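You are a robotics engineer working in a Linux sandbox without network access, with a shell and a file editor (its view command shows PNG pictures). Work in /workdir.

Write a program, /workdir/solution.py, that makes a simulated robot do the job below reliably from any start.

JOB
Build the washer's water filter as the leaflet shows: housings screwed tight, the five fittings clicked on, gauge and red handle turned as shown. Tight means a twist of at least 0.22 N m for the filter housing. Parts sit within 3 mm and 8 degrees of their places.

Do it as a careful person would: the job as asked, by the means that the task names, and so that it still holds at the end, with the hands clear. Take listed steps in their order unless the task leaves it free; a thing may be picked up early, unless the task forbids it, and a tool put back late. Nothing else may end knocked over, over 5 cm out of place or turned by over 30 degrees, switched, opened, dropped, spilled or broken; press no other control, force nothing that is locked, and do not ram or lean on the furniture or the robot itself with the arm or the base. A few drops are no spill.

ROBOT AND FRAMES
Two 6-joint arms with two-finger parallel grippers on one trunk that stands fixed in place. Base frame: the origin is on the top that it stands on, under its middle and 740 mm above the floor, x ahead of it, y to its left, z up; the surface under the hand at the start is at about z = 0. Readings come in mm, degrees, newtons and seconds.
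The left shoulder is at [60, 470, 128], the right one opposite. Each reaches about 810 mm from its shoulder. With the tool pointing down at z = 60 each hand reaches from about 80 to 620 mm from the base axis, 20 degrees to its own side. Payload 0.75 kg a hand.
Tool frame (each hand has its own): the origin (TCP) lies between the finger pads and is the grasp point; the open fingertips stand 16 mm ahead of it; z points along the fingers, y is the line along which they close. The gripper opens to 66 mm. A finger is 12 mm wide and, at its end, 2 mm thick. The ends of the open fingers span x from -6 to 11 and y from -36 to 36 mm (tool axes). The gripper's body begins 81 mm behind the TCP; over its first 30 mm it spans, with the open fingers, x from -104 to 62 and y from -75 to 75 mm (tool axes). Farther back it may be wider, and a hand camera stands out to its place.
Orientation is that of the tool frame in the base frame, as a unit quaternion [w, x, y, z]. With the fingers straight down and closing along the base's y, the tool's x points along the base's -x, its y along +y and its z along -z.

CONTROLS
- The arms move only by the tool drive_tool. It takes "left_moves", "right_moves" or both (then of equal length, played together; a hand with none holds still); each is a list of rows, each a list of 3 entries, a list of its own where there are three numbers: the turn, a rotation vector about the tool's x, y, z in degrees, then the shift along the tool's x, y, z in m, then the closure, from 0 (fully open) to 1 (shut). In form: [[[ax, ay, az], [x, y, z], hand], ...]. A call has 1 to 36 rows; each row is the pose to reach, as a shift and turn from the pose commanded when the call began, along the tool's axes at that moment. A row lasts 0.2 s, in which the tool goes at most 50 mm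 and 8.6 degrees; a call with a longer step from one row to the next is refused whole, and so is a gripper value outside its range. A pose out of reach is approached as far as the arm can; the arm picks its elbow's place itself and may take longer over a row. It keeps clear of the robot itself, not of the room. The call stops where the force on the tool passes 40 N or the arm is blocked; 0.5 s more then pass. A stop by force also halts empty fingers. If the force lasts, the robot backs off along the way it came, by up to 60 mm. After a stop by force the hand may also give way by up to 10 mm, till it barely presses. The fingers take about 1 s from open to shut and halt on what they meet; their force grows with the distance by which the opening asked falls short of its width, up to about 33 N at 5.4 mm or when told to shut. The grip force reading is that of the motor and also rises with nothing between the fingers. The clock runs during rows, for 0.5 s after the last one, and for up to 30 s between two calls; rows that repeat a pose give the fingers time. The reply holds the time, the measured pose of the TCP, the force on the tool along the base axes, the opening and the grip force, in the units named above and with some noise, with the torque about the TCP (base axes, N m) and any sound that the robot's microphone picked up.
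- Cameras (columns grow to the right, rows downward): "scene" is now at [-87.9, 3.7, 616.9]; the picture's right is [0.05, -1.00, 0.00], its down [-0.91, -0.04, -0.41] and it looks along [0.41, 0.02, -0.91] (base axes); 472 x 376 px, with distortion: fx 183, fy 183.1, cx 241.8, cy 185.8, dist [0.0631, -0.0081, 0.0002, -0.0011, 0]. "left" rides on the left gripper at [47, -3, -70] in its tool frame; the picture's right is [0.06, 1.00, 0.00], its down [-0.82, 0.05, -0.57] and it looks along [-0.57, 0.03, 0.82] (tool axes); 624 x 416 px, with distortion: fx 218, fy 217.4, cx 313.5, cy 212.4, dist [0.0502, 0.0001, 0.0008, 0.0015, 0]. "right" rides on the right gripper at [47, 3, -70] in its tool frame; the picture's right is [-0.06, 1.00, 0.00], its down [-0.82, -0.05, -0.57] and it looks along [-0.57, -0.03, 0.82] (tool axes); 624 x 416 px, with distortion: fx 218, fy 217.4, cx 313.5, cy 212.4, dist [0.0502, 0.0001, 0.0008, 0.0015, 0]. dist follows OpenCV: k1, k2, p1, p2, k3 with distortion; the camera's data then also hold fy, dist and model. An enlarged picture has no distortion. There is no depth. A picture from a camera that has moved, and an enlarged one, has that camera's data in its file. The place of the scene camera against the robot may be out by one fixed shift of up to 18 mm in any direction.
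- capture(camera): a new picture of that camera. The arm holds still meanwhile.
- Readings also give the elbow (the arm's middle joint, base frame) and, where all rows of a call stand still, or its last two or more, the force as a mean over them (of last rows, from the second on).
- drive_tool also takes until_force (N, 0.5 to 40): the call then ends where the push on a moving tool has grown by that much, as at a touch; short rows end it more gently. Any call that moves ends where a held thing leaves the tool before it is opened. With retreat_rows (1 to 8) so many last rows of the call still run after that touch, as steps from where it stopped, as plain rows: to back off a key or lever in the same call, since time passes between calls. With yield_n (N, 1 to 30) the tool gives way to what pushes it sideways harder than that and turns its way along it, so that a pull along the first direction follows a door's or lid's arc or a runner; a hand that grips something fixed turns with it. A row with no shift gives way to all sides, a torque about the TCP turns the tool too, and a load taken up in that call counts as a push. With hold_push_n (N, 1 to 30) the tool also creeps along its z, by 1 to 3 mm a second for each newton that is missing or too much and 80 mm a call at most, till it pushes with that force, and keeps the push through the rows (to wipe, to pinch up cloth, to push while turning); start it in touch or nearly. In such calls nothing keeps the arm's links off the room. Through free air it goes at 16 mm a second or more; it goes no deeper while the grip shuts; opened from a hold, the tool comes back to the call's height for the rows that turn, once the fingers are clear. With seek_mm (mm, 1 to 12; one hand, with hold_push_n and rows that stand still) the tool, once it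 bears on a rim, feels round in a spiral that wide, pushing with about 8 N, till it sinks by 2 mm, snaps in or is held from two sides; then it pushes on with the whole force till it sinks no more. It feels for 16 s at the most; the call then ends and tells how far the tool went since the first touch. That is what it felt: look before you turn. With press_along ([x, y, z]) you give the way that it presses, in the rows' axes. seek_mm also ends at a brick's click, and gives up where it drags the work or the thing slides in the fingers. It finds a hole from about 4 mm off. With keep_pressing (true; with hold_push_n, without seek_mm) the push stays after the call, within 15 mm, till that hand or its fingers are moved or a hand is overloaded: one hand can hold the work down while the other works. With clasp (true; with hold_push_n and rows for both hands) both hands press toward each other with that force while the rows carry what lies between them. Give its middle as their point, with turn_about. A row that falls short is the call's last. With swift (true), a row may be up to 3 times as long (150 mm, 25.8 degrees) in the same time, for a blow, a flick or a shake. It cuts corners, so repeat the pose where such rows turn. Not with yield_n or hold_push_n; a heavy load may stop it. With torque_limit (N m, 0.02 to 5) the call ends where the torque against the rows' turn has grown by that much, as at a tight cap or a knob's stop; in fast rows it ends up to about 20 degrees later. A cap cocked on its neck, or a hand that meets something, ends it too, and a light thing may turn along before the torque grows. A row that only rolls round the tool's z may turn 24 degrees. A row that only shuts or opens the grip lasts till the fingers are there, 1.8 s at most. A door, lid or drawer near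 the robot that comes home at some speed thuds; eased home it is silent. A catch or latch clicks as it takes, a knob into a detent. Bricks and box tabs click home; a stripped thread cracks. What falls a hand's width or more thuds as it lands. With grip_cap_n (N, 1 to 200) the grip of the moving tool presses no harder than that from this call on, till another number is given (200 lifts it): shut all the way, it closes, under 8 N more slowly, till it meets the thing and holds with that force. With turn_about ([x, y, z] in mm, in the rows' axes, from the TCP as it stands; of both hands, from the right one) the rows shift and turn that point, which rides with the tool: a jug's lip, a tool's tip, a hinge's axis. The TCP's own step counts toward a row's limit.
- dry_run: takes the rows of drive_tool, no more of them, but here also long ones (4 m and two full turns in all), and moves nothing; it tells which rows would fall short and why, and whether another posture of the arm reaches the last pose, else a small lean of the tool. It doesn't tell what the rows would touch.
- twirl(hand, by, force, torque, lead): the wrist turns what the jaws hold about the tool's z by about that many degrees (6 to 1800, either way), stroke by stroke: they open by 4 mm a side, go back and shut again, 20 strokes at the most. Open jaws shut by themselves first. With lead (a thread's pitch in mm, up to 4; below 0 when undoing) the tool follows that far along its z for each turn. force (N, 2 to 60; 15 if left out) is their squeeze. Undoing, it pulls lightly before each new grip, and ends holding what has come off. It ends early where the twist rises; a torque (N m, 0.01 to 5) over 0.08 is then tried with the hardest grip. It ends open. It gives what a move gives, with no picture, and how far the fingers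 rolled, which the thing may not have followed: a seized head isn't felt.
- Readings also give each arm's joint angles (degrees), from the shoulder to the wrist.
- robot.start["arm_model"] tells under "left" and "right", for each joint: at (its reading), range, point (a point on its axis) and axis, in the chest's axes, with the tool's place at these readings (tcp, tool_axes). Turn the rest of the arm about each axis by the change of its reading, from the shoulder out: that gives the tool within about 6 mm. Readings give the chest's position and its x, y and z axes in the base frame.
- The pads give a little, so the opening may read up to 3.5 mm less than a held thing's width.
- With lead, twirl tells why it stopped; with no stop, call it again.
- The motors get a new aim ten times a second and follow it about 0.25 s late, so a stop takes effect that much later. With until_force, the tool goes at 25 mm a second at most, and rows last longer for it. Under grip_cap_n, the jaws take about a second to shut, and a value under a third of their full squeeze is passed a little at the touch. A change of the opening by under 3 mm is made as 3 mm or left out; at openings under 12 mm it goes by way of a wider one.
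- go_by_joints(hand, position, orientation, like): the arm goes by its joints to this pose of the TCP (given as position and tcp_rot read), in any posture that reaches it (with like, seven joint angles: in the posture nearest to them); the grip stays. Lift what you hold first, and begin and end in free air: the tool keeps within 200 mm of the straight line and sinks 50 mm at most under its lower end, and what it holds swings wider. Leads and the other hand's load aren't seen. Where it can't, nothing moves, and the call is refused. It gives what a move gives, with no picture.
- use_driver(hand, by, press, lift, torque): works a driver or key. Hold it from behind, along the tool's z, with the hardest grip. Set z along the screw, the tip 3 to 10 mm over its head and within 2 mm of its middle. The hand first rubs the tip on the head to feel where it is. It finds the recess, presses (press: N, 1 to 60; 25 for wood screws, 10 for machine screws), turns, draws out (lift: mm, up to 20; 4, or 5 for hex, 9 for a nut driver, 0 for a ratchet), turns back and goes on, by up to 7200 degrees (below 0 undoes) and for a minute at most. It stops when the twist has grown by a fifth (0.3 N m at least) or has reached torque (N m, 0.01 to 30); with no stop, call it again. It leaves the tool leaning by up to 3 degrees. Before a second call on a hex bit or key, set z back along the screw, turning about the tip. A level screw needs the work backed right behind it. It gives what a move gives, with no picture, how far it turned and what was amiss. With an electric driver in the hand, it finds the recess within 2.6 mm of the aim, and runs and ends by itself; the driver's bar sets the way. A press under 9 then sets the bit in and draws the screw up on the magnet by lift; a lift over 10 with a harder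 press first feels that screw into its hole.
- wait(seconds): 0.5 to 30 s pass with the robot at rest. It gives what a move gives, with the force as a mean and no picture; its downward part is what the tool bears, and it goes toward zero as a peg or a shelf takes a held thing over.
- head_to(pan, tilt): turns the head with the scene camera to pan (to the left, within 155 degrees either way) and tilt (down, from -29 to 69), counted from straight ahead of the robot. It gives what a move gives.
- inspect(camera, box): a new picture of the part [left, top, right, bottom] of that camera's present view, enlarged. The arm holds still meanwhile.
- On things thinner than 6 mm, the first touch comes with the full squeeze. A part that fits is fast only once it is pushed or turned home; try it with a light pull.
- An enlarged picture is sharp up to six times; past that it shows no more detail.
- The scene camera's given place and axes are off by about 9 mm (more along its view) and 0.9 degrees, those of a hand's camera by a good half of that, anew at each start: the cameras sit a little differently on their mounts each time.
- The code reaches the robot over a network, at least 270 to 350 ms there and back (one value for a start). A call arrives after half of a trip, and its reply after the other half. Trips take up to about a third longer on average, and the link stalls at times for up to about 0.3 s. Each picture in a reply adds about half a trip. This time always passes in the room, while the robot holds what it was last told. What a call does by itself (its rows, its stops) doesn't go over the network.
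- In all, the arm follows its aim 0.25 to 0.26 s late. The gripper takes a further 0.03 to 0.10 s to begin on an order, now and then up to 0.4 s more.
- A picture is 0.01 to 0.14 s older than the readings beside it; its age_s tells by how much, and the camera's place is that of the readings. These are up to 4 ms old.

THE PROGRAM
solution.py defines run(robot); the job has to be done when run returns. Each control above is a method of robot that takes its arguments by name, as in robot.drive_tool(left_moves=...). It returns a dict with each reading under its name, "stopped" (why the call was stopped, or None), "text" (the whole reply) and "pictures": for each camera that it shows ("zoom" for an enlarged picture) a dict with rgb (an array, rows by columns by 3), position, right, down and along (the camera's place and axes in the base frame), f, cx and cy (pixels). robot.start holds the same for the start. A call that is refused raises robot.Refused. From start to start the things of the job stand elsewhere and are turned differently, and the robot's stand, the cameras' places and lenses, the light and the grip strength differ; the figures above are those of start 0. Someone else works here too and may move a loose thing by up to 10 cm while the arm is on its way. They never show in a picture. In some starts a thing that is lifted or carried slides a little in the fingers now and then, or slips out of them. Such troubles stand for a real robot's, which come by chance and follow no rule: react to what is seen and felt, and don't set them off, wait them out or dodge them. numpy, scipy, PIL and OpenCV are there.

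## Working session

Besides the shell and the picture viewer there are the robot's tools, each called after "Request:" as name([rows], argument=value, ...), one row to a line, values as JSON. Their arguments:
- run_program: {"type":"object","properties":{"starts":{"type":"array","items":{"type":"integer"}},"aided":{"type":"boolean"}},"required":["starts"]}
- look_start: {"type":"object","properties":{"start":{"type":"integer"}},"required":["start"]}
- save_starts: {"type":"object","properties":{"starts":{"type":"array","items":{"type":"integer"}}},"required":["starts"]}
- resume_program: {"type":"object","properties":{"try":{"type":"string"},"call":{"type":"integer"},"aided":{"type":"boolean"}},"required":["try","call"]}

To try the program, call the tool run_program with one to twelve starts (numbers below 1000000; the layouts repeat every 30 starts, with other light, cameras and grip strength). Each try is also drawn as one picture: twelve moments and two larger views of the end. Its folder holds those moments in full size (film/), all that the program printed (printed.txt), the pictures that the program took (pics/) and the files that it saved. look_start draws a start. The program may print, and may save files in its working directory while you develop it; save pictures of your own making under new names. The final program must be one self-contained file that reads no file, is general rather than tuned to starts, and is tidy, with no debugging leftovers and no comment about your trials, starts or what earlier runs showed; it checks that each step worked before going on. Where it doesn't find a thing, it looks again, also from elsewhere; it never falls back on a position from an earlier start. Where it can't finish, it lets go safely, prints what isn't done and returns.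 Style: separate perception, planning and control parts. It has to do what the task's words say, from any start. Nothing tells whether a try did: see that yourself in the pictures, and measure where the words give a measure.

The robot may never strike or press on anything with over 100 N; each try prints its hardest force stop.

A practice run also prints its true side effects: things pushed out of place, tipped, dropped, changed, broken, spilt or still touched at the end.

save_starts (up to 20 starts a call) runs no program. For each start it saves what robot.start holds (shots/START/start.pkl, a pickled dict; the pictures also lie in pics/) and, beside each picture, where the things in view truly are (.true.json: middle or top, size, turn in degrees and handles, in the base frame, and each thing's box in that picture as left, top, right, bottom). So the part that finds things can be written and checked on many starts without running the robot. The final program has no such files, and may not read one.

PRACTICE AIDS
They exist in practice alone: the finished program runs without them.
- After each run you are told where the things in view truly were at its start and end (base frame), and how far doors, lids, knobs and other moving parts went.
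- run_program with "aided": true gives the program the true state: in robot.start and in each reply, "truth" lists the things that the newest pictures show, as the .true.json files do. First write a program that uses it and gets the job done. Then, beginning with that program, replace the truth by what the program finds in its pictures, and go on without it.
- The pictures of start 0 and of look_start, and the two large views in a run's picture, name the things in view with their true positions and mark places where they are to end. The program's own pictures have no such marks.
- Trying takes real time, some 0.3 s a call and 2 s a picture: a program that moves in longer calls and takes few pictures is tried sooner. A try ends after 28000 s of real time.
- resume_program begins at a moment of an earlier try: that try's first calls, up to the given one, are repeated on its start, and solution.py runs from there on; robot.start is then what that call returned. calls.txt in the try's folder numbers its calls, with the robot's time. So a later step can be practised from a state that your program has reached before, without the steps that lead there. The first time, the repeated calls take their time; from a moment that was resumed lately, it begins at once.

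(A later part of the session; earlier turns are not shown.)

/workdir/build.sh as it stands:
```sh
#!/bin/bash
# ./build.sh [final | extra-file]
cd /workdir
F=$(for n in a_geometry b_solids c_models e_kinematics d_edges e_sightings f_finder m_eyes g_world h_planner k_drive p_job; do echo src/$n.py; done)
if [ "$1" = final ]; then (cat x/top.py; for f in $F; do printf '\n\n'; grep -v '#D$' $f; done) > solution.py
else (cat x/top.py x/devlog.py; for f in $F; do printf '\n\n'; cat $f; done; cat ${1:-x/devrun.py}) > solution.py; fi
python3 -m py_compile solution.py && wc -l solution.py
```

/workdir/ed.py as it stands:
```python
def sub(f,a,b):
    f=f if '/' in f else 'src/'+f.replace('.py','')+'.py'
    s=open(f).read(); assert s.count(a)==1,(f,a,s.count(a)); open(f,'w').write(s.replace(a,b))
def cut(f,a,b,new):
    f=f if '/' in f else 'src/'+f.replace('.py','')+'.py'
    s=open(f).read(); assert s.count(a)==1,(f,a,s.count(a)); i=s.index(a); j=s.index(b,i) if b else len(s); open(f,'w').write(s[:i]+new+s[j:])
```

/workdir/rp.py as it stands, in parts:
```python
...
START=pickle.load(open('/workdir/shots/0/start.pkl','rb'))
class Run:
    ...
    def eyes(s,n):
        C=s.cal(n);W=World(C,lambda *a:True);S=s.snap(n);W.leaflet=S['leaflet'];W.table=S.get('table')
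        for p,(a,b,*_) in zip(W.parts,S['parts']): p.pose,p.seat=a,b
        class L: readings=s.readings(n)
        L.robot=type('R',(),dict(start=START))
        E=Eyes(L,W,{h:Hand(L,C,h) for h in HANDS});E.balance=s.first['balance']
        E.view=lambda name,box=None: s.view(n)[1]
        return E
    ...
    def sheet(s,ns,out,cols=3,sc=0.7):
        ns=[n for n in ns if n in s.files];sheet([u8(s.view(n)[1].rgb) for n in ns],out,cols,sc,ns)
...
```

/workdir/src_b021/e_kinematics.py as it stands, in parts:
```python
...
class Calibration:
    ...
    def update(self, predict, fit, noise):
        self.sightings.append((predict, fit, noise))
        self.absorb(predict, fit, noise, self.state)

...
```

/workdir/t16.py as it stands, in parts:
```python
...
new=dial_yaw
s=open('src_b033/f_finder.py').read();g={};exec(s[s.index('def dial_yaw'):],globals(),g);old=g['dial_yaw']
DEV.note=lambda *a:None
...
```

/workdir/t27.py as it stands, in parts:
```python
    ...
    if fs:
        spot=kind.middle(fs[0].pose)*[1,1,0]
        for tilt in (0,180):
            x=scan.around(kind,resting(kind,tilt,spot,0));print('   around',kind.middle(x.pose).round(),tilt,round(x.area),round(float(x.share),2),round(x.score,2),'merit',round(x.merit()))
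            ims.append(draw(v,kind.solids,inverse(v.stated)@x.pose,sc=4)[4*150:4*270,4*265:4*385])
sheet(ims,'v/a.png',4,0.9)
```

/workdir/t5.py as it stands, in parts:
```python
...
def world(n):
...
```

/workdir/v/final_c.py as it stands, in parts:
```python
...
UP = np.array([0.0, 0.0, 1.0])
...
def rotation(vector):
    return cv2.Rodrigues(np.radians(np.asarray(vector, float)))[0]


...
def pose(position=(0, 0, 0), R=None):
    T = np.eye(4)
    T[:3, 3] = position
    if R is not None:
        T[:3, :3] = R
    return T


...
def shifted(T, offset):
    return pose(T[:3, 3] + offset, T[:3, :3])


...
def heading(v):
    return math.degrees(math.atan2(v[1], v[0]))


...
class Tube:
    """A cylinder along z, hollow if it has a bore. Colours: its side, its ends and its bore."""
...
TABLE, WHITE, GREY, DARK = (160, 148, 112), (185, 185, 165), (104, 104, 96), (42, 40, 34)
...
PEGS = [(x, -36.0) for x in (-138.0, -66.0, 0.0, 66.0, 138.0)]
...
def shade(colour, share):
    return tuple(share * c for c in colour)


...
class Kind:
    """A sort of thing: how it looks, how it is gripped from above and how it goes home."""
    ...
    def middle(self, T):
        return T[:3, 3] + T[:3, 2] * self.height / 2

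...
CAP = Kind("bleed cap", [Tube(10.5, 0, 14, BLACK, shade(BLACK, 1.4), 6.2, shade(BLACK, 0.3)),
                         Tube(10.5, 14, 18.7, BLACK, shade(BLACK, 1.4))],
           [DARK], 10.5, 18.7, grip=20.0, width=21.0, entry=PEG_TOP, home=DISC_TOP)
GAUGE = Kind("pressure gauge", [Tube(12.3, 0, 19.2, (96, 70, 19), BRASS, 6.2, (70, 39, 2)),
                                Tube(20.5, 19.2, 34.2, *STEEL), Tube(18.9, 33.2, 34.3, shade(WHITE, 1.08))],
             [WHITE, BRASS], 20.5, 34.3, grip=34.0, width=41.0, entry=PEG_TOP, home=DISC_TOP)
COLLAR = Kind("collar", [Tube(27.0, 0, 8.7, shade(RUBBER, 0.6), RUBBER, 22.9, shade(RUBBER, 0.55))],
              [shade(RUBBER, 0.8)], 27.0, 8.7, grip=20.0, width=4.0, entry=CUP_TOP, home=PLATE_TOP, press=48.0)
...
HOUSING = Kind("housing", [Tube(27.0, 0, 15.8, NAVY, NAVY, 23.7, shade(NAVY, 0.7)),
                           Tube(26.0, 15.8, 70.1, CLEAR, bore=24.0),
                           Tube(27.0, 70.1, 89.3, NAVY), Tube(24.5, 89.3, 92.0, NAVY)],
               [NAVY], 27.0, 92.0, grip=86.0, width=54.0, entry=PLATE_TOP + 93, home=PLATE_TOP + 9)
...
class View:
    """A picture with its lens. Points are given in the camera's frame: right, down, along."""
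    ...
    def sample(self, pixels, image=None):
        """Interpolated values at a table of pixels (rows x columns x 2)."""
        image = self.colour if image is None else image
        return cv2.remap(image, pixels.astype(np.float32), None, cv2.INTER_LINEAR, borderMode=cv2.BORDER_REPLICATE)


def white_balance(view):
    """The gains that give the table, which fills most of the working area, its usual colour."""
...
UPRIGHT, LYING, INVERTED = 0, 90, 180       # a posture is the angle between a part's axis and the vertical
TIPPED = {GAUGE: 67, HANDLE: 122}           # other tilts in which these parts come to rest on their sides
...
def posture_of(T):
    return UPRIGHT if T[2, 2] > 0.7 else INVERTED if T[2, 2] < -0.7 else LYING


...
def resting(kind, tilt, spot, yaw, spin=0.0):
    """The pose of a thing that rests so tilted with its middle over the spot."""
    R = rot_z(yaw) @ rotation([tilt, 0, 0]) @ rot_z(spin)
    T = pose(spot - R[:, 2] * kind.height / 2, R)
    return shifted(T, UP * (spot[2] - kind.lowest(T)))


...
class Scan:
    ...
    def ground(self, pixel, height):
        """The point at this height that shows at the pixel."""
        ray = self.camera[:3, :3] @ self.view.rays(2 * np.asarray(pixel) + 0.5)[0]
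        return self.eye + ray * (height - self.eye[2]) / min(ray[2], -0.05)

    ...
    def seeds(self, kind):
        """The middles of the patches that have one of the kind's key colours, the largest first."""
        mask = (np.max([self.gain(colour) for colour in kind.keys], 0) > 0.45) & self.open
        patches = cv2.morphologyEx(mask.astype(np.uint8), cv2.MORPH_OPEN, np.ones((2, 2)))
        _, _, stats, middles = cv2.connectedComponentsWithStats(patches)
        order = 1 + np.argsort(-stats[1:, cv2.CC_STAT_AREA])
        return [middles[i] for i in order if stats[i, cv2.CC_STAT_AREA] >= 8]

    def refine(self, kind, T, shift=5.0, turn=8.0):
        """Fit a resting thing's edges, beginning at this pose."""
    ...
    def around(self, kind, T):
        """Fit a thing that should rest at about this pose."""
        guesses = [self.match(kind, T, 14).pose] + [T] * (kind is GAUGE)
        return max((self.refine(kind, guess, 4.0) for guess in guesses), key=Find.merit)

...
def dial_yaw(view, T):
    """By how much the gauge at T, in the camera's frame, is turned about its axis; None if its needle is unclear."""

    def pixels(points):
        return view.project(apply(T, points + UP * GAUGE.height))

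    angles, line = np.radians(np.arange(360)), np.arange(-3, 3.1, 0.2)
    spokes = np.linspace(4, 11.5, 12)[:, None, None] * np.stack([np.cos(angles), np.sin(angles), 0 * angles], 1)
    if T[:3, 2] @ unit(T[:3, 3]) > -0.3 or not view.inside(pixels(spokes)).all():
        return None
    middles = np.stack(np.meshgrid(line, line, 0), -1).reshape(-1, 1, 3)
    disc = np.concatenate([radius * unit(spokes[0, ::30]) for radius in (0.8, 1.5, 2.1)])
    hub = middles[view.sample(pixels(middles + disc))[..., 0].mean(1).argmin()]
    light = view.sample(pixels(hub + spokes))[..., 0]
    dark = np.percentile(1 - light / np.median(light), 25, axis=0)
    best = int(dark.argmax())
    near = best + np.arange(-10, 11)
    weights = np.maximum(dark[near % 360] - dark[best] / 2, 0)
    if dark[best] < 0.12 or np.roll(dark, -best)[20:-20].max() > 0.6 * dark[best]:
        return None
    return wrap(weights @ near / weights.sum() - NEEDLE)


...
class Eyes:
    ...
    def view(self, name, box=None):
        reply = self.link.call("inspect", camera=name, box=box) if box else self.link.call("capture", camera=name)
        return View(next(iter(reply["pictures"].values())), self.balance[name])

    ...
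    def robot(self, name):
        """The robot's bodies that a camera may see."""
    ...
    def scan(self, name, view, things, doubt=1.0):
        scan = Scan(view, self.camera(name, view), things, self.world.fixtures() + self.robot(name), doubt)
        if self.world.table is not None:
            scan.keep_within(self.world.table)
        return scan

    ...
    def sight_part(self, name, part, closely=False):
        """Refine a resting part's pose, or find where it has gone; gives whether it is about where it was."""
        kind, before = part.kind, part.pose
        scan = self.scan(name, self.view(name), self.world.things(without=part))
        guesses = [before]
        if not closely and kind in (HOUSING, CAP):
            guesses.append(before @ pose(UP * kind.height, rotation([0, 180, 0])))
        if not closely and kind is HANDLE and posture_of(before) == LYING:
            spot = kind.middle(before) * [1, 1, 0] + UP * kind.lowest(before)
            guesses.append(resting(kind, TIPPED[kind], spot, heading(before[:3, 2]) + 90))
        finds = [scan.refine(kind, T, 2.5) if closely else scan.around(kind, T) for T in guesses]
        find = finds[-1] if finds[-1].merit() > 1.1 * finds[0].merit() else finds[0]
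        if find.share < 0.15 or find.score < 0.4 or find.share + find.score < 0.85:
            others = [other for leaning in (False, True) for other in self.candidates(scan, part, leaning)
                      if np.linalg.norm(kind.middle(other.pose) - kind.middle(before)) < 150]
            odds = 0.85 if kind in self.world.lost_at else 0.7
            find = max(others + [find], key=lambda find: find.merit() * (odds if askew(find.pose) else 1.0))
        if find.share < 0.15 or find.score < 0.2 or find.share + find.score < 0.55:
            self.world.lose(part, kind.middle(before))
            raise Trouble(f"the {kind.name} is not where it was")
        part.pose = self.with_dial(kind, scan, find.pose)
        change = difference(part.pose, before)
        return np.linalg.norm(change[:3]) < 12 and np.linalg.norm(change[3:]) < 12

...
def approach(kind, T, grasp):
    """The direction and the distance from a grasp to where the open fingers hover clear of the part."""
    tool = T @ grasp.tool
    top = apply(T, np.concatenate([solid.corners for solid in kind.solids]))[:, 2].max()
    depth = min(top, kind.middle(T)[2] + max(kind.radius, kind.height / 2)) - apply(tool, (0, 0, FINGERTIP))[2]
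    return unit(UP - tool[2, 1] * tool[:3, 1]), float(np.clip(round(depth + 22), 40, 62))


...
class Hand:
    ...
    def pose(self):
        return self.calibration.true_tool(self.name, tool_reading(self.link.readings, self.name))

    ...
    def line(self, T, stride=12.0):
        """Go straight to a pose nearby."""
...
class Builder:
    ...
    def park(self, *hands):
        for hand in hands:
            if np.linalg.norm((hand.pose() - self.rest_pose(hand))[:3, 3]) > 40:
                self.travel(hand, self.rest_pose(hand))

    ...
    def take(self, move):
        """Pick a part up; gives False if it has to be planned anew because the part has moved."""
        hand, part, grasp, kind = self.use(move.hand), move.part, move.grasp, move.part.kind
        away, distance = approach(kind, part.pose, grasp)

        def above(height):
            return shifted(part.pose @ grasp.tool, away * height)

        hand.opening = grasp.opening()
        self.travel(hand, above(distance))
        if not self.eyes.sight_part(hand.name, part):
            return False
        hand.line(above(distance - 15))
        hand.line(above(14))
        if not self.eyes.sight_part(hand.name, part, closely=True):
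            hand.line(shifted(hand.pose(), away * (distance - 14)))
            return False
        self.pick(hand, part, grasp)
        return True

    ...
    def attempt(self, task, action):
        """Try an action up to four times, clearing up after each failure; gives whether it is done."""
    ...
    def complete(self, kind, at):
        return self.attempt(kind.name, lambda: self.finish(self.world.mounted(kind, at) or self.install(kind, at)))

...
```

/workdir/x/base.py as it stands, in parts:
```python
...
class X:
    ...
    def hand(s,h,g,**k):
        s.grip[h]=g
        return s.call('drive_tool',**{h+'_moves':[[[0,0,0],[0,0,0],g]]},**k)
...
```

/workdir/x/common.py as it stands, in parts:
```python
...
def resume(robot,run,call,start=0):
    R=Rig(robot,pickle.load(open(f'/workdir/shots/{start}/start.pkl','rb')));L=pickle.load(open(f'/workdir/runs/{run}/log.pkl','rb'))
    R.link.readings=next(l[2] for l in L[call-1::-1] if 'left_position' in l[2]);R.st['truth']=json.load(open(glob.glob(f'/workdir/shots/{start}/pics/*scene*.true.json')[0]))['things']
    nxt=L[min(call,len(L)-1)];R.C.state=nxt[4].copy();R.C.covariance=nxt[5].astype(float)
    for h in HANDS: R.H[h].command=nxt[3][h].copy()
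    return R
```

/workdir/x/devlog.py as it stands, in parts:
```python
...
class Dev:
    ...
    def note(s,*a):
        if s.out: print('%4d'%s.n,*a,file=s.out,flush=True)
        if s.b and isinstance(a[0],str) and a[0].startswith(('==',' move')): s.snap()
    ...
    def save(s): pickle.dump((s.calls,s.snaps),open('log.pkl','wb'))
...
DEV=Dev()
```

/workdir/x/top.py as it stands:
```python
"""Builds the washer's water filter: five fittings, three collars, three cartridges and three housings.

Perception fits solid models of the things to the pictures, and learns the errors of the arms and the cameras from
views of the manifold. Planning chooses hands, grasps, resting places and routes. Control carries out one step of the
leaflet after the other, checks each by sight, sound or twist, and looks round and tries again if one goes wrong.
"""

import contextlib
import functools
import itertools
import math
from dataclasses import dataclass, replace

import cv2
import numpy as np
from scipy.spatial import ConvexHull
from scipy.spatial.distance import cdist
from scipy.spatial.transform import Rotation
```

```bash
cd /workdir && python3 - <<'EOF'
from ed import *
sub('f_finder','''    hub = middles[view.sample(pixels(middles + disc))[..., 0].mean(1).argmin()]
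    light = view.sample(pixels(hub + spokes))[..., 0]
''','''    colours = view.sample(pixels(middles + disc)).mean(1)
    hub = colours[:, 0].argmin()
    if colours[hub, 2] > 0.5 * colours[hub, 0] + 5:         # brass: this is the gauge's back
        return None
    light = view.sample(pixels(middles[hub] + spokes))[..., 0]
''')
sub('c_models','''COLLAR = Kind("collar"''','''GLARING_GAUGE = replace(GAUGE, solids=[Tube(12.3, 0, 19.1, (96, 70, 19), (200, 205, 140), 6.2, (170, 140, 60)),
                                       GAUGE.solids[1], Tube(18.9, 19.1, 20.2, shade(WHITE, 1.12))])
COLLAR = Kind("collar"''')
sub('m_eyes','''        guesses = [before]
        if not closely and kind in (HOUSING, CAP):
            guesses.append(before @ pose(UP * kind.height, rotation([0, 180, 0])))
''','''        guesses = [(kind, before)]
        if kind is GAUGE and posture_of(before) == INVERTED:        # its back may mirror a lamp
            guesses.append((GLARING_GAUGE, before))
        if not closely and kind in (HOUSING, CAP):
            guesses.append((kind, before @ pose(UP * kind.height, rotation([0, 180, 0]))))
''')
sub('m_eyes','''            guesses.append(resting(kind, TIPPED[kind], spot, heading(before[:3, 2]) + 90))
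        finds = [scan.refine(kind, T, 2.5) if closely else scan.around(kind, T) for T in guesses]
''','''            guesses.append((kind, resting(kind, TIPPED[kind], spot, heading(before[:3, 2]) + 90)))
        finds = [scan.refine(*guess, 2.5) if closely else scan.around(*guess) for guess in guesses]
''')
sub('p_job','''        if not self.eyes.sight_part(hand.name, part):
            return False
        hand.line(above(distance - 15))
''','''        if not self.eyes.sight_part(hand.name, part):
            if posture_of(part.pose) != posture:        # one of two looks was wrong, so the next is from elsewhere
                self.world.setbacks.append((hand.name, hand.pose()))
            return False
        hand.line(above(distance - 15))
''')
sub('p_job','''        away, distance = approach(kind, part.pose, grasp)

        def above(height):
            return shifted(part.pose @ grasp.tool, away * height)
''','''        (away, distance), posture = approach(kind, part.pose, grasp), posture_of(part.pose)

        def above(height):
            return shifted(part.pose @ grasp.tool, away * height)
''')
s=open('t27.py').read()
s=s.replace("for tilt in (0,180):","for tilt,kind in ((0,GAUGE),(180,GAUGE),(180,GLARING_GAUGE)):").replace("sheet(ims,'v/a.png',4,0.9)","sheet(ims,'v/a.png',6,0.6)").replace("    if fs:\n        spot=kind.middle(fs[0].pose)*[1,1,0]","    if 1:\n        spot=kind.middle(fs[0].pose)*[1,1,0] if fs else scan.ground(seeds[0],25)*[1,1,0]")
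open('t27.py','w').write(s)
EOF
python3 t27.py 038_start222 576 599 790 512
```

```text
576 seeds [array([163.06, 111.85]), array([163.5, 113.2])]
    [ 220. -288.   16.] 0 389 0.25 0.32 merit 200 None
    [ 220. -288.   16.] 0 388 0.25 0.31 merit 199 None
   around [ 220. -288.   16.] 0 388 0.25 0.31 merit 200
   around [ 216. -289.   16.] 180 15 0.02 0.38 merit 9
   around [ 214. -287.   11.] 180 573 0.5 0.47 merit 383
599 seeds [array([161.45,  88.5 ]), array([175.13,  82.46])]
    [ 200. -278.   13.] 180 321 0.34 0.43 merit 201 None
    [ 200. -278.   13.] 180 321 0.34 0.42 merit 198 None
   around [ 199. -286.   17.] 0 -42 -0.03 0.21 merit -17
   around [ 200. -278.   13.] 180 322 0.34 0.43 merit 202
   around [ 201. -278.   16.] 180 136 0.11 0.18 merit 52
790 seeds [array([161.6 , 110.98]), array([162., 112.])]
    [ 215. -293.   17.] 0 439 0.29 0.26 merit 203 None
    [ 220. -288.   17.] 0 401 0.26 0.26 merit 185 None
   around [ 215. -293.   17.] 0 441 0.29 0.27 merit 205
   around [ 216. -289.   17.] 180 19 0.02 0.4 merit 11
   around [ 216. -289.   18.] 180 428 0.38 0.3 merit 214
512 seeds [array([158.97,  97.02])]
    [ 111. -290.   21.] 65 1139 0.82 0.56 merit 866 78.62019013523911
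    [ 110. -289.   18.] 61 1176 0.82 0.5 merit 826 67.42190289614547
    [ 112. -302.   13.] 0 1131 0.84 0.42 merit 705 79.6922455399615
    [ 112. -287.   12.] 66 1038 0.8 0.35 merit 575 None
   around [ 112. -302.   13.] 0 1132 0.84 0.43 merit 708
   around [ 111. -295.   17.] 180 32 0.03 0.27 merit 15
   around [ 113. -296.   18.] 180 437 0.36 0.21 merit 177
```

```bash
cd /workdir && ls x; cat x/devrun.py; cat x/devlog.py; sed -n '470,530p' runs/038_start222/calls.txt | cut -c1-150
```

```text
base.py
common.py
devlog.py
devrun.py
e1.py
e10.py
e11.py
e12.py
e2.py
e3.py
e4.py
e5.py
e6.py
e7.py
e8.py
e9.py
head.py
leaf.py
reachtest.py
rig.py
top.py


def run(robot):
    t0=time.time()
    try:
        b=Builder(robot);u=b.build();DEV.note('END undone',[k.name for k,_ in u]);print('undone',[k.name for k,_ in u])
        if not u and RETEST:
            part=b.world.mounted(HOUSING,CUPS[2]);hand=b.hand_above(part);b.eyes.sight_seated(hand.name,part);DEV.note('RETEST',part.turned);b.screw(hand,part);b.park(hand)
    except Exception: DEV.note(traceback.format_exc());print(traceback.format_exc()[-700:])
    finally: DEV.note('real s',round(time.time()-t0),{k:round(v) for k,v in DEV.real.items()},time.ctime(t0));DEV.save()
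RETEST=False
import pickle, time, traceback
np.set_printoptions(suppress=True, precision=2, linewidth=220)
class Dev:
    def __init__(s): s.out=None;s.calls=[];s.truth=[];s.b=None;s.n=0;s.snaps={};s.real={};s.t=time.time();s.cpu=time.process_time();s.said=set()
    def attach(s,b): s.b=b;s.out=open('log.txt','w');s.truth=list(b.link.robot.start.get('truth') or []);s.all={};s.mani=None;s.keep(s.truth)
    def keep(s,truth):
        for t in truth:
            if t['name']=='filter manifold': s.mani=t
    def note(s,*a):
        if s.out: print('%4d'%s.n,*a,file=s.out,flush=True)
        if s.b and isinstance(a[0],str) and a[0].startswith(('==',' move')): s.snap()
    def snap(s,a_save=False):
        b=s.b;C=b.calibration
        s.snaps[s.n]=dict(state=C.state.copy(),cov=C.covariance.copy(),parts=[(p.pose,p.seat,{k:v for k,v in vars(p).items() if k!='kind'}) for p in b.world.parts],table=b.world.table,leaflet=b.world.leaflet,hands={h:(H.command.copy(),H.opening) for h,H in b.hands.items()},readings={k:v for k,v in b.link.readings.items() if k not in('pictures','truth')},balance=b.eyes.balance,nominal=C.nominal)
        if a_save: s.save()
    def save(s): pickle.dump((s.calls,s.snaps),open('log.pkl','wb'))
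    def record(s,c,k,r):
        s.n+=1;now=time.time();cpu=time.process_time();s.real[c]=s.real.get(c,0)+now-s.t-(cpu-s.cpu);s.real['cpu']=s.real.get('cpu',0)+cpu-s.cpu;s.t,s.cpu=now,cpu
        if r.get('truth') and r.get('pictures') and s.snaps: s.moved(r['truth'])
        if r.get('truth') and r.get('pictures'): s.truth=r['truth'];s.keep(s.truth)
        s.calls.append((c,{a:b for a,b in k.items() if 'moves' not in a},{a:b for a,b in r.items() if a not in('pictures','text')},s.b.calibration.state.copy() if s.b and r.get('pictures') else None))
        if r.get('stopped') or r.get('heard'): s.note('   !!',c,r.get('stopped'),r.get('heard'))
        if c!='dry_run' and 'out of reach' in r['text']: s.note('   !! SHORT',c,r['text'][r['text'].find('(row'):][:120])
    def moved(s,truth):
        W=s.b.world;M=W.manifold()
        known=[(p.kind,p.kind.middle(p.pose if p.seat is None else M@p.seat)) for p in W.parts if p.pose is not None or p.seat is not None]+[(MANIFOLD,M[:3,3])]
        if s.b.hold: known.append((s.b.hold.part.kind,s.b.hold.part.kind.middle(s.b.hold.pose())))
        for t in truth:
            d=min([np.linalg.norm((m-t['centre'])[:2]) for k,m in known if k.name.split()[0] in t['name'] and k.name.split()[-1] in t['name']]+[999])
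            key=(t['name'],*(np.array(t['centre'])//8))
            if d>22 and 'leaflet' not in t['name'] and key not in s.said: s.said.add(key);s.note('   MOVED',t['name'],t['centre'],'tilt',t['tilt'],'by',round(d))
    def named(s,kind): return [t for t in s.truth if kind.name.split()[0] in t['name'] and kind.name.split()[-1] in t['name']]
    def error(s,kind,T):
        m=kind.middle(T);c=s.named(kind)
        if not c: return ''
        t=min(c,key=lambda t:np.linalg.norm(m-t['centre']));return 'err %s tilt %s/%d'%((m-t['centre']).round(1),t['tilt'],angle_between(T[:3,2],UP))
    def found(s,part,f):
        if not s.snaps or part.kind in s.b.world.lost_at or askew(part.pose) or f.score<0.5: s.note('    found',part.kind.name,posture_of(part.pose),part.kind.middle(part.pose).round(),round(f.area),round(float(f.share),2),round(f.score,2),s.error(part.kind,part.pose))
    def seated(s,part):
        c=s.named(part.kind)
        if not c or not s.mani: return ''
        M=inverse(pose((*s.mani['centre'][:2],0),rot_z(s.mani['yaw'])));t=min(c,key=lambda t:np.linalg.norm(apply(M,t['centre'])[:2]-part.seat[:2,3]))
        return 'TRUE xy %s z %s yaw %d tilt %d mani %s %s'%((apply(M,t['centre'])[:2]-part.seat[:2,3]).round(1),t['foot_top_z'],wrap(t['yaw']-s.mani['yaw']),t['tilt'],s.mani['centre'][:2],s.mani['yaw'])
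    def status(s,H,tag): s.note(tag,'F',H.reading('wrist_force'),'Tz',H.reading('wrist_torque')[2],'w',H.reading('width'),H.reading('gripper_force'))
DEV=Dev()
470 490.7 s drive_tool
471 491.2 s capture
472 493.3 s drive_tool
473 495.2 s drive_tool
474 496.7 s drive_tool
475 498.7 s drive_tool
476 501.4 s drive_tool
477 503.2 s drive_tool
478 504.5 s go_by_joints
479 508.6 s drive_tool
480 509.0 s capture
481 509.6 s inspect
482 510.1 s inspect
483 510.7 s inspect
484 511.3 s inspect
485 511.9 s inspect
486 512.4 s inspect
487 513.0 s inspect
488 513.5 s inspect
489 520.8 s dry_run
490 521.1 s dry_run
491 521.5 s dry_run
492 521.9 s dry_run
493 522.3 s dry_run
494 522.7 s dry_run
495 523.1 s dry_run
496 523.6 s dry_run
497 524.0 s dry_run
498 524.4 s dry_run
499 524.8 s dry_run
500 525.2 s dry_run
501 525.6 s dry_run
502 526.1 s dry_run
503 526.5 s dry_run
504 526.9 s dry_run
505 527.3 s dry_run
506 527.7 s dry_run
507 528.2 s dry_run
508 528.6 s dry_run
509 529.0 s dry_run
510 529.4 s dry_run
511 529.8 s dry_run
512 530.1 s dry_run
513 530.6 s dry_run
514 531.0 s dry_run
515 531.4 s dry_run
516 531.9 s dry_run
517 532.3 s dry_run
518 532.7 s dry_run
519 533.2 s dry_run
520 533.5 s dry_run
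521 534.0 s dry_run
522 534.3 s dry_run
523 534.8 s dry_run
524 535.1 s dry_run
525 535.5 s dry_run
526 536.1 s dry_run
527 536.6 s dry_run
528 536.9 s dry_run
529 537.3 s dry_run
530 537.7 s dry_run
```

```bash
cd /workdir && cat src/k_drive.py
```

```text
# ======================================================================================
# Control: moving one hand accurately with soft, sticky joints
# ======================================================================================

JOINT_STIFFNESS = np.array([43.0, 265.0, 227.0, 10.0, 37.0, 12.0])      # N m per radian


def joint_sag(q):
    """How far beyond its command each joint hangs, in the middle of its friction band."""
    return gravity_load(q) * [0, 1.27, 0.35, 0.6, 0.4, 0]


def joint_friction(q):
    """Half the width of each joint's friction band."""
    return np.array([0.2, 0.35, 0.55, 0.12, 0.25, 0.3]) + np.abs(gravity_load(q)) * [0, 0.65, 0, 0, 0, 0]


class Halted(Trouble):
    """The robot ended a move early."""


class Link:
    """The connection to the robot, with its latest readings and the sounds heard."""

    def __init__(self, robot):
        self.robot, self.readings, self.sounds = robot, robot.start, []

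    def call(self, control, **arguments):
        try:
            reply = getattr(self.robot, control)(**arguments)
        except self.robot.Refused as refusal:
            raise Trouble(f"{control} was refused: {refusal}") from None
        if "left_position" in reply:
            self.readings = reply
        if reply.get("heard"):
            self.sounds.append(str(reply["heard"]))
        DEV.record(control, arguments, reply)  #D
        return reply


class Hand:
    """Drives one arm in true poses: the calibration, the joints' sag and their friction are allowed for."""

    def __init__(self, link, calibration, name):
        self.link, self.calibration, self.name = link, calibration, name
        self.arm = calibration.arms[name]
        self.command, self.opening, self.in_step = self.joints(), OPEN_WIDTH, False
        self.way, self.trim = np.zeros(6), np.zeros(6)

    def reading(self, key):
        return self.link.readings[f"{self.name}_{key}"]

    def joints(self):
        q = self.arm.joints(tool_reading(self.link.readings, self.name))
        return np.delete(self.reading("joint angles"), 2) if q is None else q

    def pose(self):
        return self.calibration.true_tool(self.name, tool_reading(self.link.readings, self.name))

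    def goal(self, T):
        q = self.calibration.read_joints(self.name, T)
        if self.arm.slack(q) < -6:
            raise Trouble("a pose is out of reach")
        return q

    def moves(self, steps):
        """The rows for steps [shift, turn] from the commanded pose, along the tool's axes."""
        closure = 1 - self.opening / OPEN_WIDTH
        return {self.name + "_moves": [[step[3:].tolist(), (step[:3] / 1000).tolist(), closure] for step in steps]}

    def reaches(self, T):
        """Ask the robot whether it would let the hand get to a pose and a little beyond."""
        q = self.calibration.read_joints(self.name, shifted(T, -3 * UP)) + [0, 0, 1, 0, 0, 0]
        path = [*np.linspace(self.command, high_posture(q), 17)[1:], *np.linspace(high_posture(q), q, 13)[1:]]
        steps = [np.zeros(6)]
        for q in path:
            step = difference(self.arm.tool(q), self.arm.tool(self.command))
            twin = step - np.concatenate([np.zeros(3), 360 * unit(step[3:])])
            steps.append(min(step, twin, key=lambda option: np.linalg.norm(option - steps[-1])))
        return "fall short" not in self.link.call("dry_run", **self.moves(steps[1:]))["text"]

    def rows(self, steps, **options):
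        reply = self.link.call("drive_tool", **self.moves(steps), **options)
        if reply["stopped"] or "out of reach" in reply["text"]:
            self.command, self.in_step = self.joints(), False
            raise Halted(reply["stopped"] or "a pose was out of reach")

    def send(self, corners, stride=35.0, turn=8.0):
        """Play joint commands from the present one through the corners, in steps that fit into rows."""
        commands = [self.command]
        for corner in corners:
            count = 1
            while True:
                line = np.linspace(commands[-1], corner, count + 1)
                poses = [self.arm.tool(q) for q in line]
                moves = np.array([difference(b, a) for a, b in zip(poses, poses[1:])]).reshape(-1, 2, 3)
                excess = (np.linalg.norm(moves, axis=2) / [stride, turn]).max()
                if excess <= 1:
                    break
                count = max(count + 1, int(count * excess))
            commands += list(line[1:])
        size = min(36, int(165 / turn))
        for first in range(1, len(commands), size):
            chunk, origin = commands[first:first + size], self.arm.tool(self.command)
            self.rows([difference(self.arm.tool(q), origin) for q in chunk])
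            self.command = chunk[-1]

    def resync(self):
        """Make the robot's commanded pose known again; the hand must be in free air."""
        command = self.joints() - joint_sag(self.joints())
        T = self.arm.tool(command)
        x, y, z, w = Rotation.from_matrix(T[:3, :3]).as_quat()
        self.link.call("go_by_joints", hand=self.name, position=T[:3, 3].tolist(), orientation=[w, x, y, z],
                       like=np.insert(command, 2, 0.0).tolist())
        self.command, self.in_step = command, True

    def aim(self, q):
        """The command that holds the joints at q, each at the point of moving on in its way."""
        return q - joint_sag(q) + self.way * joint_friction(q) + self.trim

    def head_for(self, travel):
        self.way, self.trim = np.sign(travel) * (np.abs(travel) > 0.1), np.zeros(6)

    def follow(self, corners):
        """Pass through corners in joint space, pausing at each so that it isn't cut."""
        commands = []
        for before, q in zip([self.joints()] + corners, corners):
            self.head_for(q - before)
            commands += [self.aim(before), self.aim(q), self.aim(q)]
        self.send(commands[:-1])
        if corners and np.abs(self.joints() - corners[-1]).max() > 4:
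            self.in_step = False
            raise Trouble("the arm did not arrive")

    def line(self, T, stride=12.0):
        """Go straight to a pose nearby."""
        start = self.pose()
        step = difference(T, start)
        shares = np.linspace(0, 1, 2 + int(np.linalg.norm(step[:3]) / stride))
        path = [self.goal(nudged(start, share * step)) for share in shares]
        commands = []
        for before, q in zip(path, path[1:]):
            self.head_for((q - before) * len(path))
            commands += [self.aim(q)] if commands else [self.aim(before), self.aim(q)]
        self.send(commands)

    def settle(self, T, onward, tolerance=0.7):
        """Come to rest just at T, each joint arriving in the way in which it goes on towards the onward pose."""
        goal = self.goal(T)
        travel = (self.goal(onward) - goal) / np.linalg.norm((onward - T)[:3, 3])
        self.way, self.trim = np.where(travel < 0, -1.0, 1.0), np.zeros(6)
        run_up = self.way * np.maximum(5 * np.abs(travel), [0.3, 0.4, 0.5, 0.5, 0.5, 0.7])
        for _ in range(5):
            end = self.aim(goal)
            back = end - run_up - 2 * self.way * joint_friction(goal)
            self.send([back, back, end - run_up, end - run_up / 2, end])
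            miss = goal - self.joints()
            error = (self.pose() - T)[:3, 3]
            DEV.note("      settle", error, miss)  #D
            if np.linalg.norm(error * [1, 1, 0.3]) < tolerance and np.abs(miss).max() < 1.0:
                break
            self.trim += 0.5 * np.clip(miss, -1.5, 1.5)

    def advance(self, T, push=0.0, stride=3.0):
        """Go on from where the hand settled, pressing down with so many newtons where it is held up."""
        q = self.goal(T)
        torques = np.degrees(self.arm.jacobian(q)[2]) * -push / 1000
        self.send([self.aim(q) + np.degrees(torques / JOINT_STIFFNESS)], stride)

    def centre(self, T, push):
        """Undo a sideways drift from T, all the while pressing down with so many newtons."""
        goal = self.goal(T)
        self.head_for(goal - self.joints())
        for _ in range(4):
            self.advance(T, push)
            DEV.status(self, f"    centred {(self.pose() - T)[:3, 3]}")  #D
            if np.linalg.norm((self.pose() - T)[:2, 3]) < 0.6:
                break
            self.trim += 0.5 * np.clip(goal - self.joints(), -1.5, 1.5)

    def grip(self, opening):
        self.opening = opening
        self.send([self.command])
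        return self.reading("width")

    def withdraw(self, opening, offset):
        """Stop pressing, set the fingers and move away."""
        if self.in_step:
            self.head_for(np.zeros(6))
            self.send([self.aim(self.joints())])
        if opening != self.opening:
            self.grip(opening)
        if self.in_step:
            self.line(shifted(self.pose(), offset))
        else:
            self.back_off(np.linalg.norm(offset))

    def vertical(self, height):
        up = self.pose()[:3, :3].T @ UP
        return [np.concatenate([up * z, np.zeros(3)]) for z in np.linspace(0, height, 2 + int(abs(height) / 12))[1:]]

    def back_off(self, height):
        """Rise without knowing the commanded pose."""
        with contextlib.suppress(Halted):
            self.rows(self.vertical(height))
        self.resync()

    def touch_down(self):
        """Go straight down until something is touched."""
        self.in_step = False
        with contextlib.suppress(Halted):
            self.rows(self.vertical(-min(self.pose()[2, 3], 400)), until_force=8)
```

```bash
cd /workdir && ./build.sh
```

```text
2468 solution.py
```

Request:
resume_program(try="038_start222", call=479, aided=true)

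```text
start 222: the program ran to its end; ended at 509 s after 0 calls; force stops 0; side effects: none; picture: runs/039_start222/film.png
truly, at the start (base frame, mm): filter manifold middle [275.0, -72.0, 34.0], turned -97.0 degrees; sealing collar middle [426.0, 105.0, 5.0], turned 73.0 degrees; sediment cartridge middle [28.0, -115.0, 46.0], turned -170.0 degrees; sealing collar middle [408.0, 321.0, 5.0], turned 176.0 degrees; carbon cartridge middle [497.0, -110.0, 46.0], turned 174.0 degrees; sealing collar middle [424.0, 207.0, 5.0], turned -95.0 degrees; resin cartridge middle [465.0, -269.0, 46.0], turned 161.0 degrees; filter housing middle [288.0, 247.0, 27.0], turned 41.0 degrees; filter housing middle [481.0, -12.0, 27.0], turned -145.0 degrees; filter housing middle [119.0, 141.0, 27.0], turned -46.0 degrees; inlet coupling middle [233.0, -399.0, 13.0], turned -20.0 degrees; outlet coupling middle [398.0, -71.0, 13.0], turned 84.0 degrees; valve handle middle [411.0, -201.0, 12.0], turned -80.0 degrees; bleed cap middle [350.0, -511.0, 10.0], turned -1.0 degrees; pressure gauge middle [125.0, -318.0, 17.0], turned 85.0 degrees; filter leaflet middle [676.0, 2.0, 133.0], turned -95.0 degrees
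truly, at the end (base frame, mm): filter manifold middle [274.0, -72.0, 34.0], turned -97.0 degrees; sealing collar middle [426.0, 105.0, 5.0], turned 73.0 degrees; sediment cartridge middle [28.0, -115.0, 46.0], turned -170.0 degrees; sealing collar middle [408.0, 321.0, 5.0], turned 176.0 degrees; carbon cartridge middle [497.0, -110.0, 46.0], turned 174.0 degrees; sealing collar middle [424.0, 207.0, 5.0], turned -95.0 degrees; resin cartridge middle [465.0, -269.0, 46.0], turned 161.0 degrees; filter housing middle [288.0, 247.0, 27.0], turned 41.0 degrees; filter housing middle [481.0, -12.0, 27.0], turned -145.0 degrees; filter housing middle [119.0, 141.0, 27.0], turned -46.0 degrees; inlet coupling middle [255.0, 69.0, 59.0], turned -114.0 degrees; outlet coupling middle [398.0, -71.0, 13.0], turned 84.0 degrees; valve handle middle [246.0, -2.0, 53.0], turned 83.0 degrees; bleed cap middle [239.0, -68.0, 48.0], turned 82.0 degrees; pressure gauge middle [208.0, -295.0, 17.0], turned 121.0 degrees
Traceback (most recent call last):
  File "solution.py", line 2463, in run
    b=Builder(robot);u=b.build();DEV.note('END undone',[k.name for k,_ in u]);print('undone',[k.name for k,_ in u])
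  File "solution.py", line 1953, in __init__
    self.calibration = Calibration(robot.start)
                       ~~~~~~~~~~~^^^^^^^^^^^^^
  File "solution.py", line 719, in __init__
    self.nominal = {hand: inverse(tool_reading(start, hand)) @ View(start["pictures"][hand]).stated
                                                                    ~~~~~~~~~~~~~~~~~^^^^^^
KeyError: 'left'
```

```bash
cd /workdir && grep -n "start" src/*.py | grep -v "#D" | grep -E "start\[|\.start|\(start" | head -20; sed -n 1,40p src/e_sightings.py; grep -l "resume\|snaps" x/*.py
```

```text
src/c_models.py:130:def rod(start, end, radius):
src/c_models.py:133:    return [Tube(radius, 0, np.linalg.norm(way), DARK)], pose(start, turn_onto(UP, way + [1e-3, 0, 0]))
src/e_kinematics.py:13:        model = start["arm_model"][hand]
src/e_kinematics.py:14:        self.shoulder = np.array(model["point"][1]) + UP * start["chest position"][2]
src/e_sightings.py:15:        self.arms = {hand: Linkage(start, hand) for hand in HANDS}
src/e_sightings.py:16:        self.nominal = {hand: inverse(tool_reading(start, hand)) @ View(start["pictures"][hand]).stated
src/g_world.py:157:        first, last = tuple(start), tuple(goal)
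src/g_world.py:158:        paths = [[first, a, b, last] for a in raised(start) for b in raised(goal)]
src/k_drive.py:26:        self.robot, self.readings, self.sounds = robot, robot.start, []
src/k_drive.py:140:        path = [self.goal(nudged(start, share * step)) for share in shares]
src/m_eyes.py:11:        self.balance = {name: white_balance(View(picture)) for name, picture in link.robot.start["pictures"].items()}
src/p_job.py:33:        self.calibration = Calibration(robot.start)
src/p_job.py:324:        hand.line(tool_at(start + 12))
src/p_job.py:326:        hand.settle(tool_at(start), tool_at(start - 15))
src/p_job.py:328:        part.felt = self.press_down(hand, part, tool_at, lambda: start + (hand.pose() - tool_at(start))[2, 3],
src/p_job.py:330:        hand.withdraw(kind.press, (tool_at(start + 18) - hand.pose())[:3, 3])
# ======================================================================================
# Perception: what the pictures tell about the errors of the arms and the cameras
# ======================================================================================


class Calibration:
    """Joint offsets, gravity flex and camera mounts of both arms, the head camera's error and the manifold's
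    place, estimated together from all sightings of the manifold by an iterated Kalman filter."""

    ARM = {"left": slice(0, 18), "right": slice(18, 36)}
    HEAD, PLACE = slice(36, 42), slice(42, 45)
    WOBBLE = spread(0.4, 0.13)

    def __init__(self, start):
        self.arms = {hand: Linkage(start, hand) for hand in HANDS}
        self.nominal = {hand: inverse(tool_reading(start, hand)) @ View(start["pictures"][hand]).stated
                        for hand in HANDS}
        arm = [0.7, 0.7, 0.7, 2.5, 2.0, 3.0] + [0.01, 0.4, 0.6, 0.8, 0.6, 0.01] + [6, 6, 6, 0.5, 0.5, 0.5]
        self.prior = np.diag(np.array(2 * arm + [12, 12, 12, 0.8, 0.8, 0.8] + [300, 300, 90]) ** 2.0)
        self.origin = np.zeros(45)
        self.state, self.covariance, self.sightings = self.origin.copy(), self.prior.copy(), []

    def flex(self, hand, q, state=None):
        """True joint angles less those read."""
        errors = (self.state if state is None else state)[self.ARM[hand]]
        return errors[:6] + errors[6:12] * (gravity_load(q) - [0, 1.1, 1.0, 0, 0, 0])

    def true_tool(self, hand, reading, state=None):
        q = self.arms[hand].joints(reading)
        return reading if q is None else self.arms[hand].tool(q + self.flex(hand, q, state))

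    def read_joints(self, hand, T):
        """The joint readings at which the tool truly has this pose."""
        q = self.arms[hand].joints(T)
        return None if q is None else q - self.flex(hand, q - self.flex(hand, q))

    def mount(self, hand, state=None):
        """The hand camera's pose in the tool's frame."""
        return nudged(self.nominal[hand], (self.state if state is None else state)[self.ARM[hand]][12:])

x/common.py
x/devlog.py
x/e10.py
x/e9.py
```

```bash
cd /workdir && python3 - <<'EOF'
from rp import *
d='/workdir/runs/038_start222/pics/'
def load(f):
    p=json.load(open(d+f[:-3]+'json'));p['rgb']=np.array(Image.open(d+f).convert('RGB'));return p
bal={n:white_balance(View(load('000_'+n+'.png'))).round(4).tolist() for n in ('scene','left','right')}
am=START['arm_model']
am=json.loads(json.dumps(am,default=lambda a:a.tolist()))
open('x/resume.py','w').write(f'''

def run(robot):
    class Proxy:
        def __getattr__(s,k): return getattr(robot,k)
    p=Proxy();start=dict(robot.wait(seconds=0.5));start['pictures']={{}}
    for c in ('scene','left','right'): start['pictures'].update(robot.capture(camera=c)['pictures'])
    start['arm_model']=robot.start.get('arm_model') or {am!r}
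    start.setdefault('chest position',[0,0,127.9])
    p.start=start
    try:
        b=Builder(p);b.eyes.balance={{k:np.array(v) for k,v in {bal!r}.items()}}
        for part,at in list(zip(b.world.parts,PEGS))[:3]: part.seat=pose((*at,part.kind.home));part.snapped=True
        print(b.attempt('look',b.prepare), b.complete(GAUGE,PEGS[3]));b.park(*b.hands.values())
    except Exception: DEV.note(traceback.format_exc());print(traceback.format_exc()[-700:])
    finally: DEV.save()
''')
EOF
sed -n 8,30p src/e_kinematics.py; ./build.sh x/resume.py
```

```text
class Linkage:
    """An arm of six joints: waist, shoulder, elbow, forearm roll, wrist pitch and wrist roll."""

    def __init__(self, start, hand):
        model = start["arm_model"][hand]
        self.shoulder = np.array(model["point"][1]) + UP * start["chest position"][2]
        self.sense = float(np.sign(model["axis"][0][2]))
        self.limits = np.array(model["range"], float)[[0, 1, 3, 4, 5, 6]]

    def chain(self, q):
        """Elbow, wrist and tool pose."""
        upper = rot_z(self.sense * q[0]) @ rot_y(q[1])
        fore = upper @ rot_y(q[2])
        R = fore @ rot_z(self.sense * q[3]) @ rot_y(q[4]) @ rot_z(self.sense * q[5])
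        elbow = self.shoulder + upper @ UPPER_ARM
        wrist = elbow + FOREARM * fore[:, 2]
        return elbow, wrist, pose(wrist + HAND_LENGTH * R[:, 2], R)

    def tool(self, q):
        return self.chain(q)[2]

    def joints(self, T):
2473 solution.py
```

Request:
resume_program(try="038_start222", call=479, aided=true)

```text
start 222: the program ran to its end; ended at 849 s after 380 calls; force stops 0; side effects: none; picture: runs/040_start222/film.png
truly, at the start (base frame, mm): filter manifold middle [275.0, -72.0, 34.0], turned -97.0 degrees; sealing collar middle [426.0, 105.0, 5.0], turned 73.0 degrees; sediment cartridge middle [28.0, -115.0, 46.0], turned -170.0 degrees; sealing collar middle [408.0, 321.0, 5.0], turned 176.0 degrees; carbon cartridge middle [497.0, -110.0, 46.0], turned 174.0 degrees; sealing collar middle [424.0, 207.0, 5.0], turned -95.0 degrees; resin cartridge middle [465.0, -269.0, 46.0], turned 161.0 degrees; filter housing middle [288.0, 247.0, 27.0], turned 41.0 degrees; filter housing middle [481.0, -12.0, 27.0], turned -145.0 degrees; filter housing middle [119.0, 141.0, 27.0], turned -46.0 degrees; inlet coupling middle [233.0, -399.0, 13.0], turned -20.0 degrees; outlet coupling middle [398.0, -71.0, 13.0], turned 84.0 degrees; valve handle middle [411.0, -201.0, 12.0], turned -80.0 degrees; bleed cap middle [350.0, -511.0, 10.0], turned -1.0 degrees; pressure gauge middle [125.0, -318.0, 17.0], turned 85.0 degrees; filter leaflet middle [676.0, 2.0, 133.0], turned -95.0 degrees
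truly, at the end (base frame, mm): filter manifold middle [274.0, -72.0, 34.0], turned -97.0 degrees; sealing collar middle [426.0, 105.0, 5.0], turned 73.0 degrees; sediment cartridge middle [28.0, -115.0, 46.0], turned -170.0 degrees; sealing collar middle [408.0, 321.0, 5.0], turned 176.0 degrees; carbon cartridge middle [497.0, -110.0, 46.0], turned 174.0 degrees; sealing collar middle [424.0, 207.0, 5.0], turned -95.0 degrees; resin cartridge middle [465.0, -269.0, 46.0], turned 161.0 degrees; filter housing middle [288.0, 247.0, 27.0], turned 41.0 degrees; filter housing middle [481.0, -12.0, 27.0], turned -145.0 degrees; filter housing middle [119.0, 141.0, 27.0], turned -46.0 degrees; inlet coupling middle [255.0, 69.0, 59.0], turned -114.0 degrees; outlet coupling middle [398.0, -71.0, 13.0], turned 84.0 degrees; valve handle middle [246.0, -2.0, 53.0], turned 83.0 degrees; bleed cap middle [239.0, -68.0, 48.0], turned 82.0 degrees; pressure gauge middle [231.0, -134.0, 55.0], turned -97.0 degrees
True True
```

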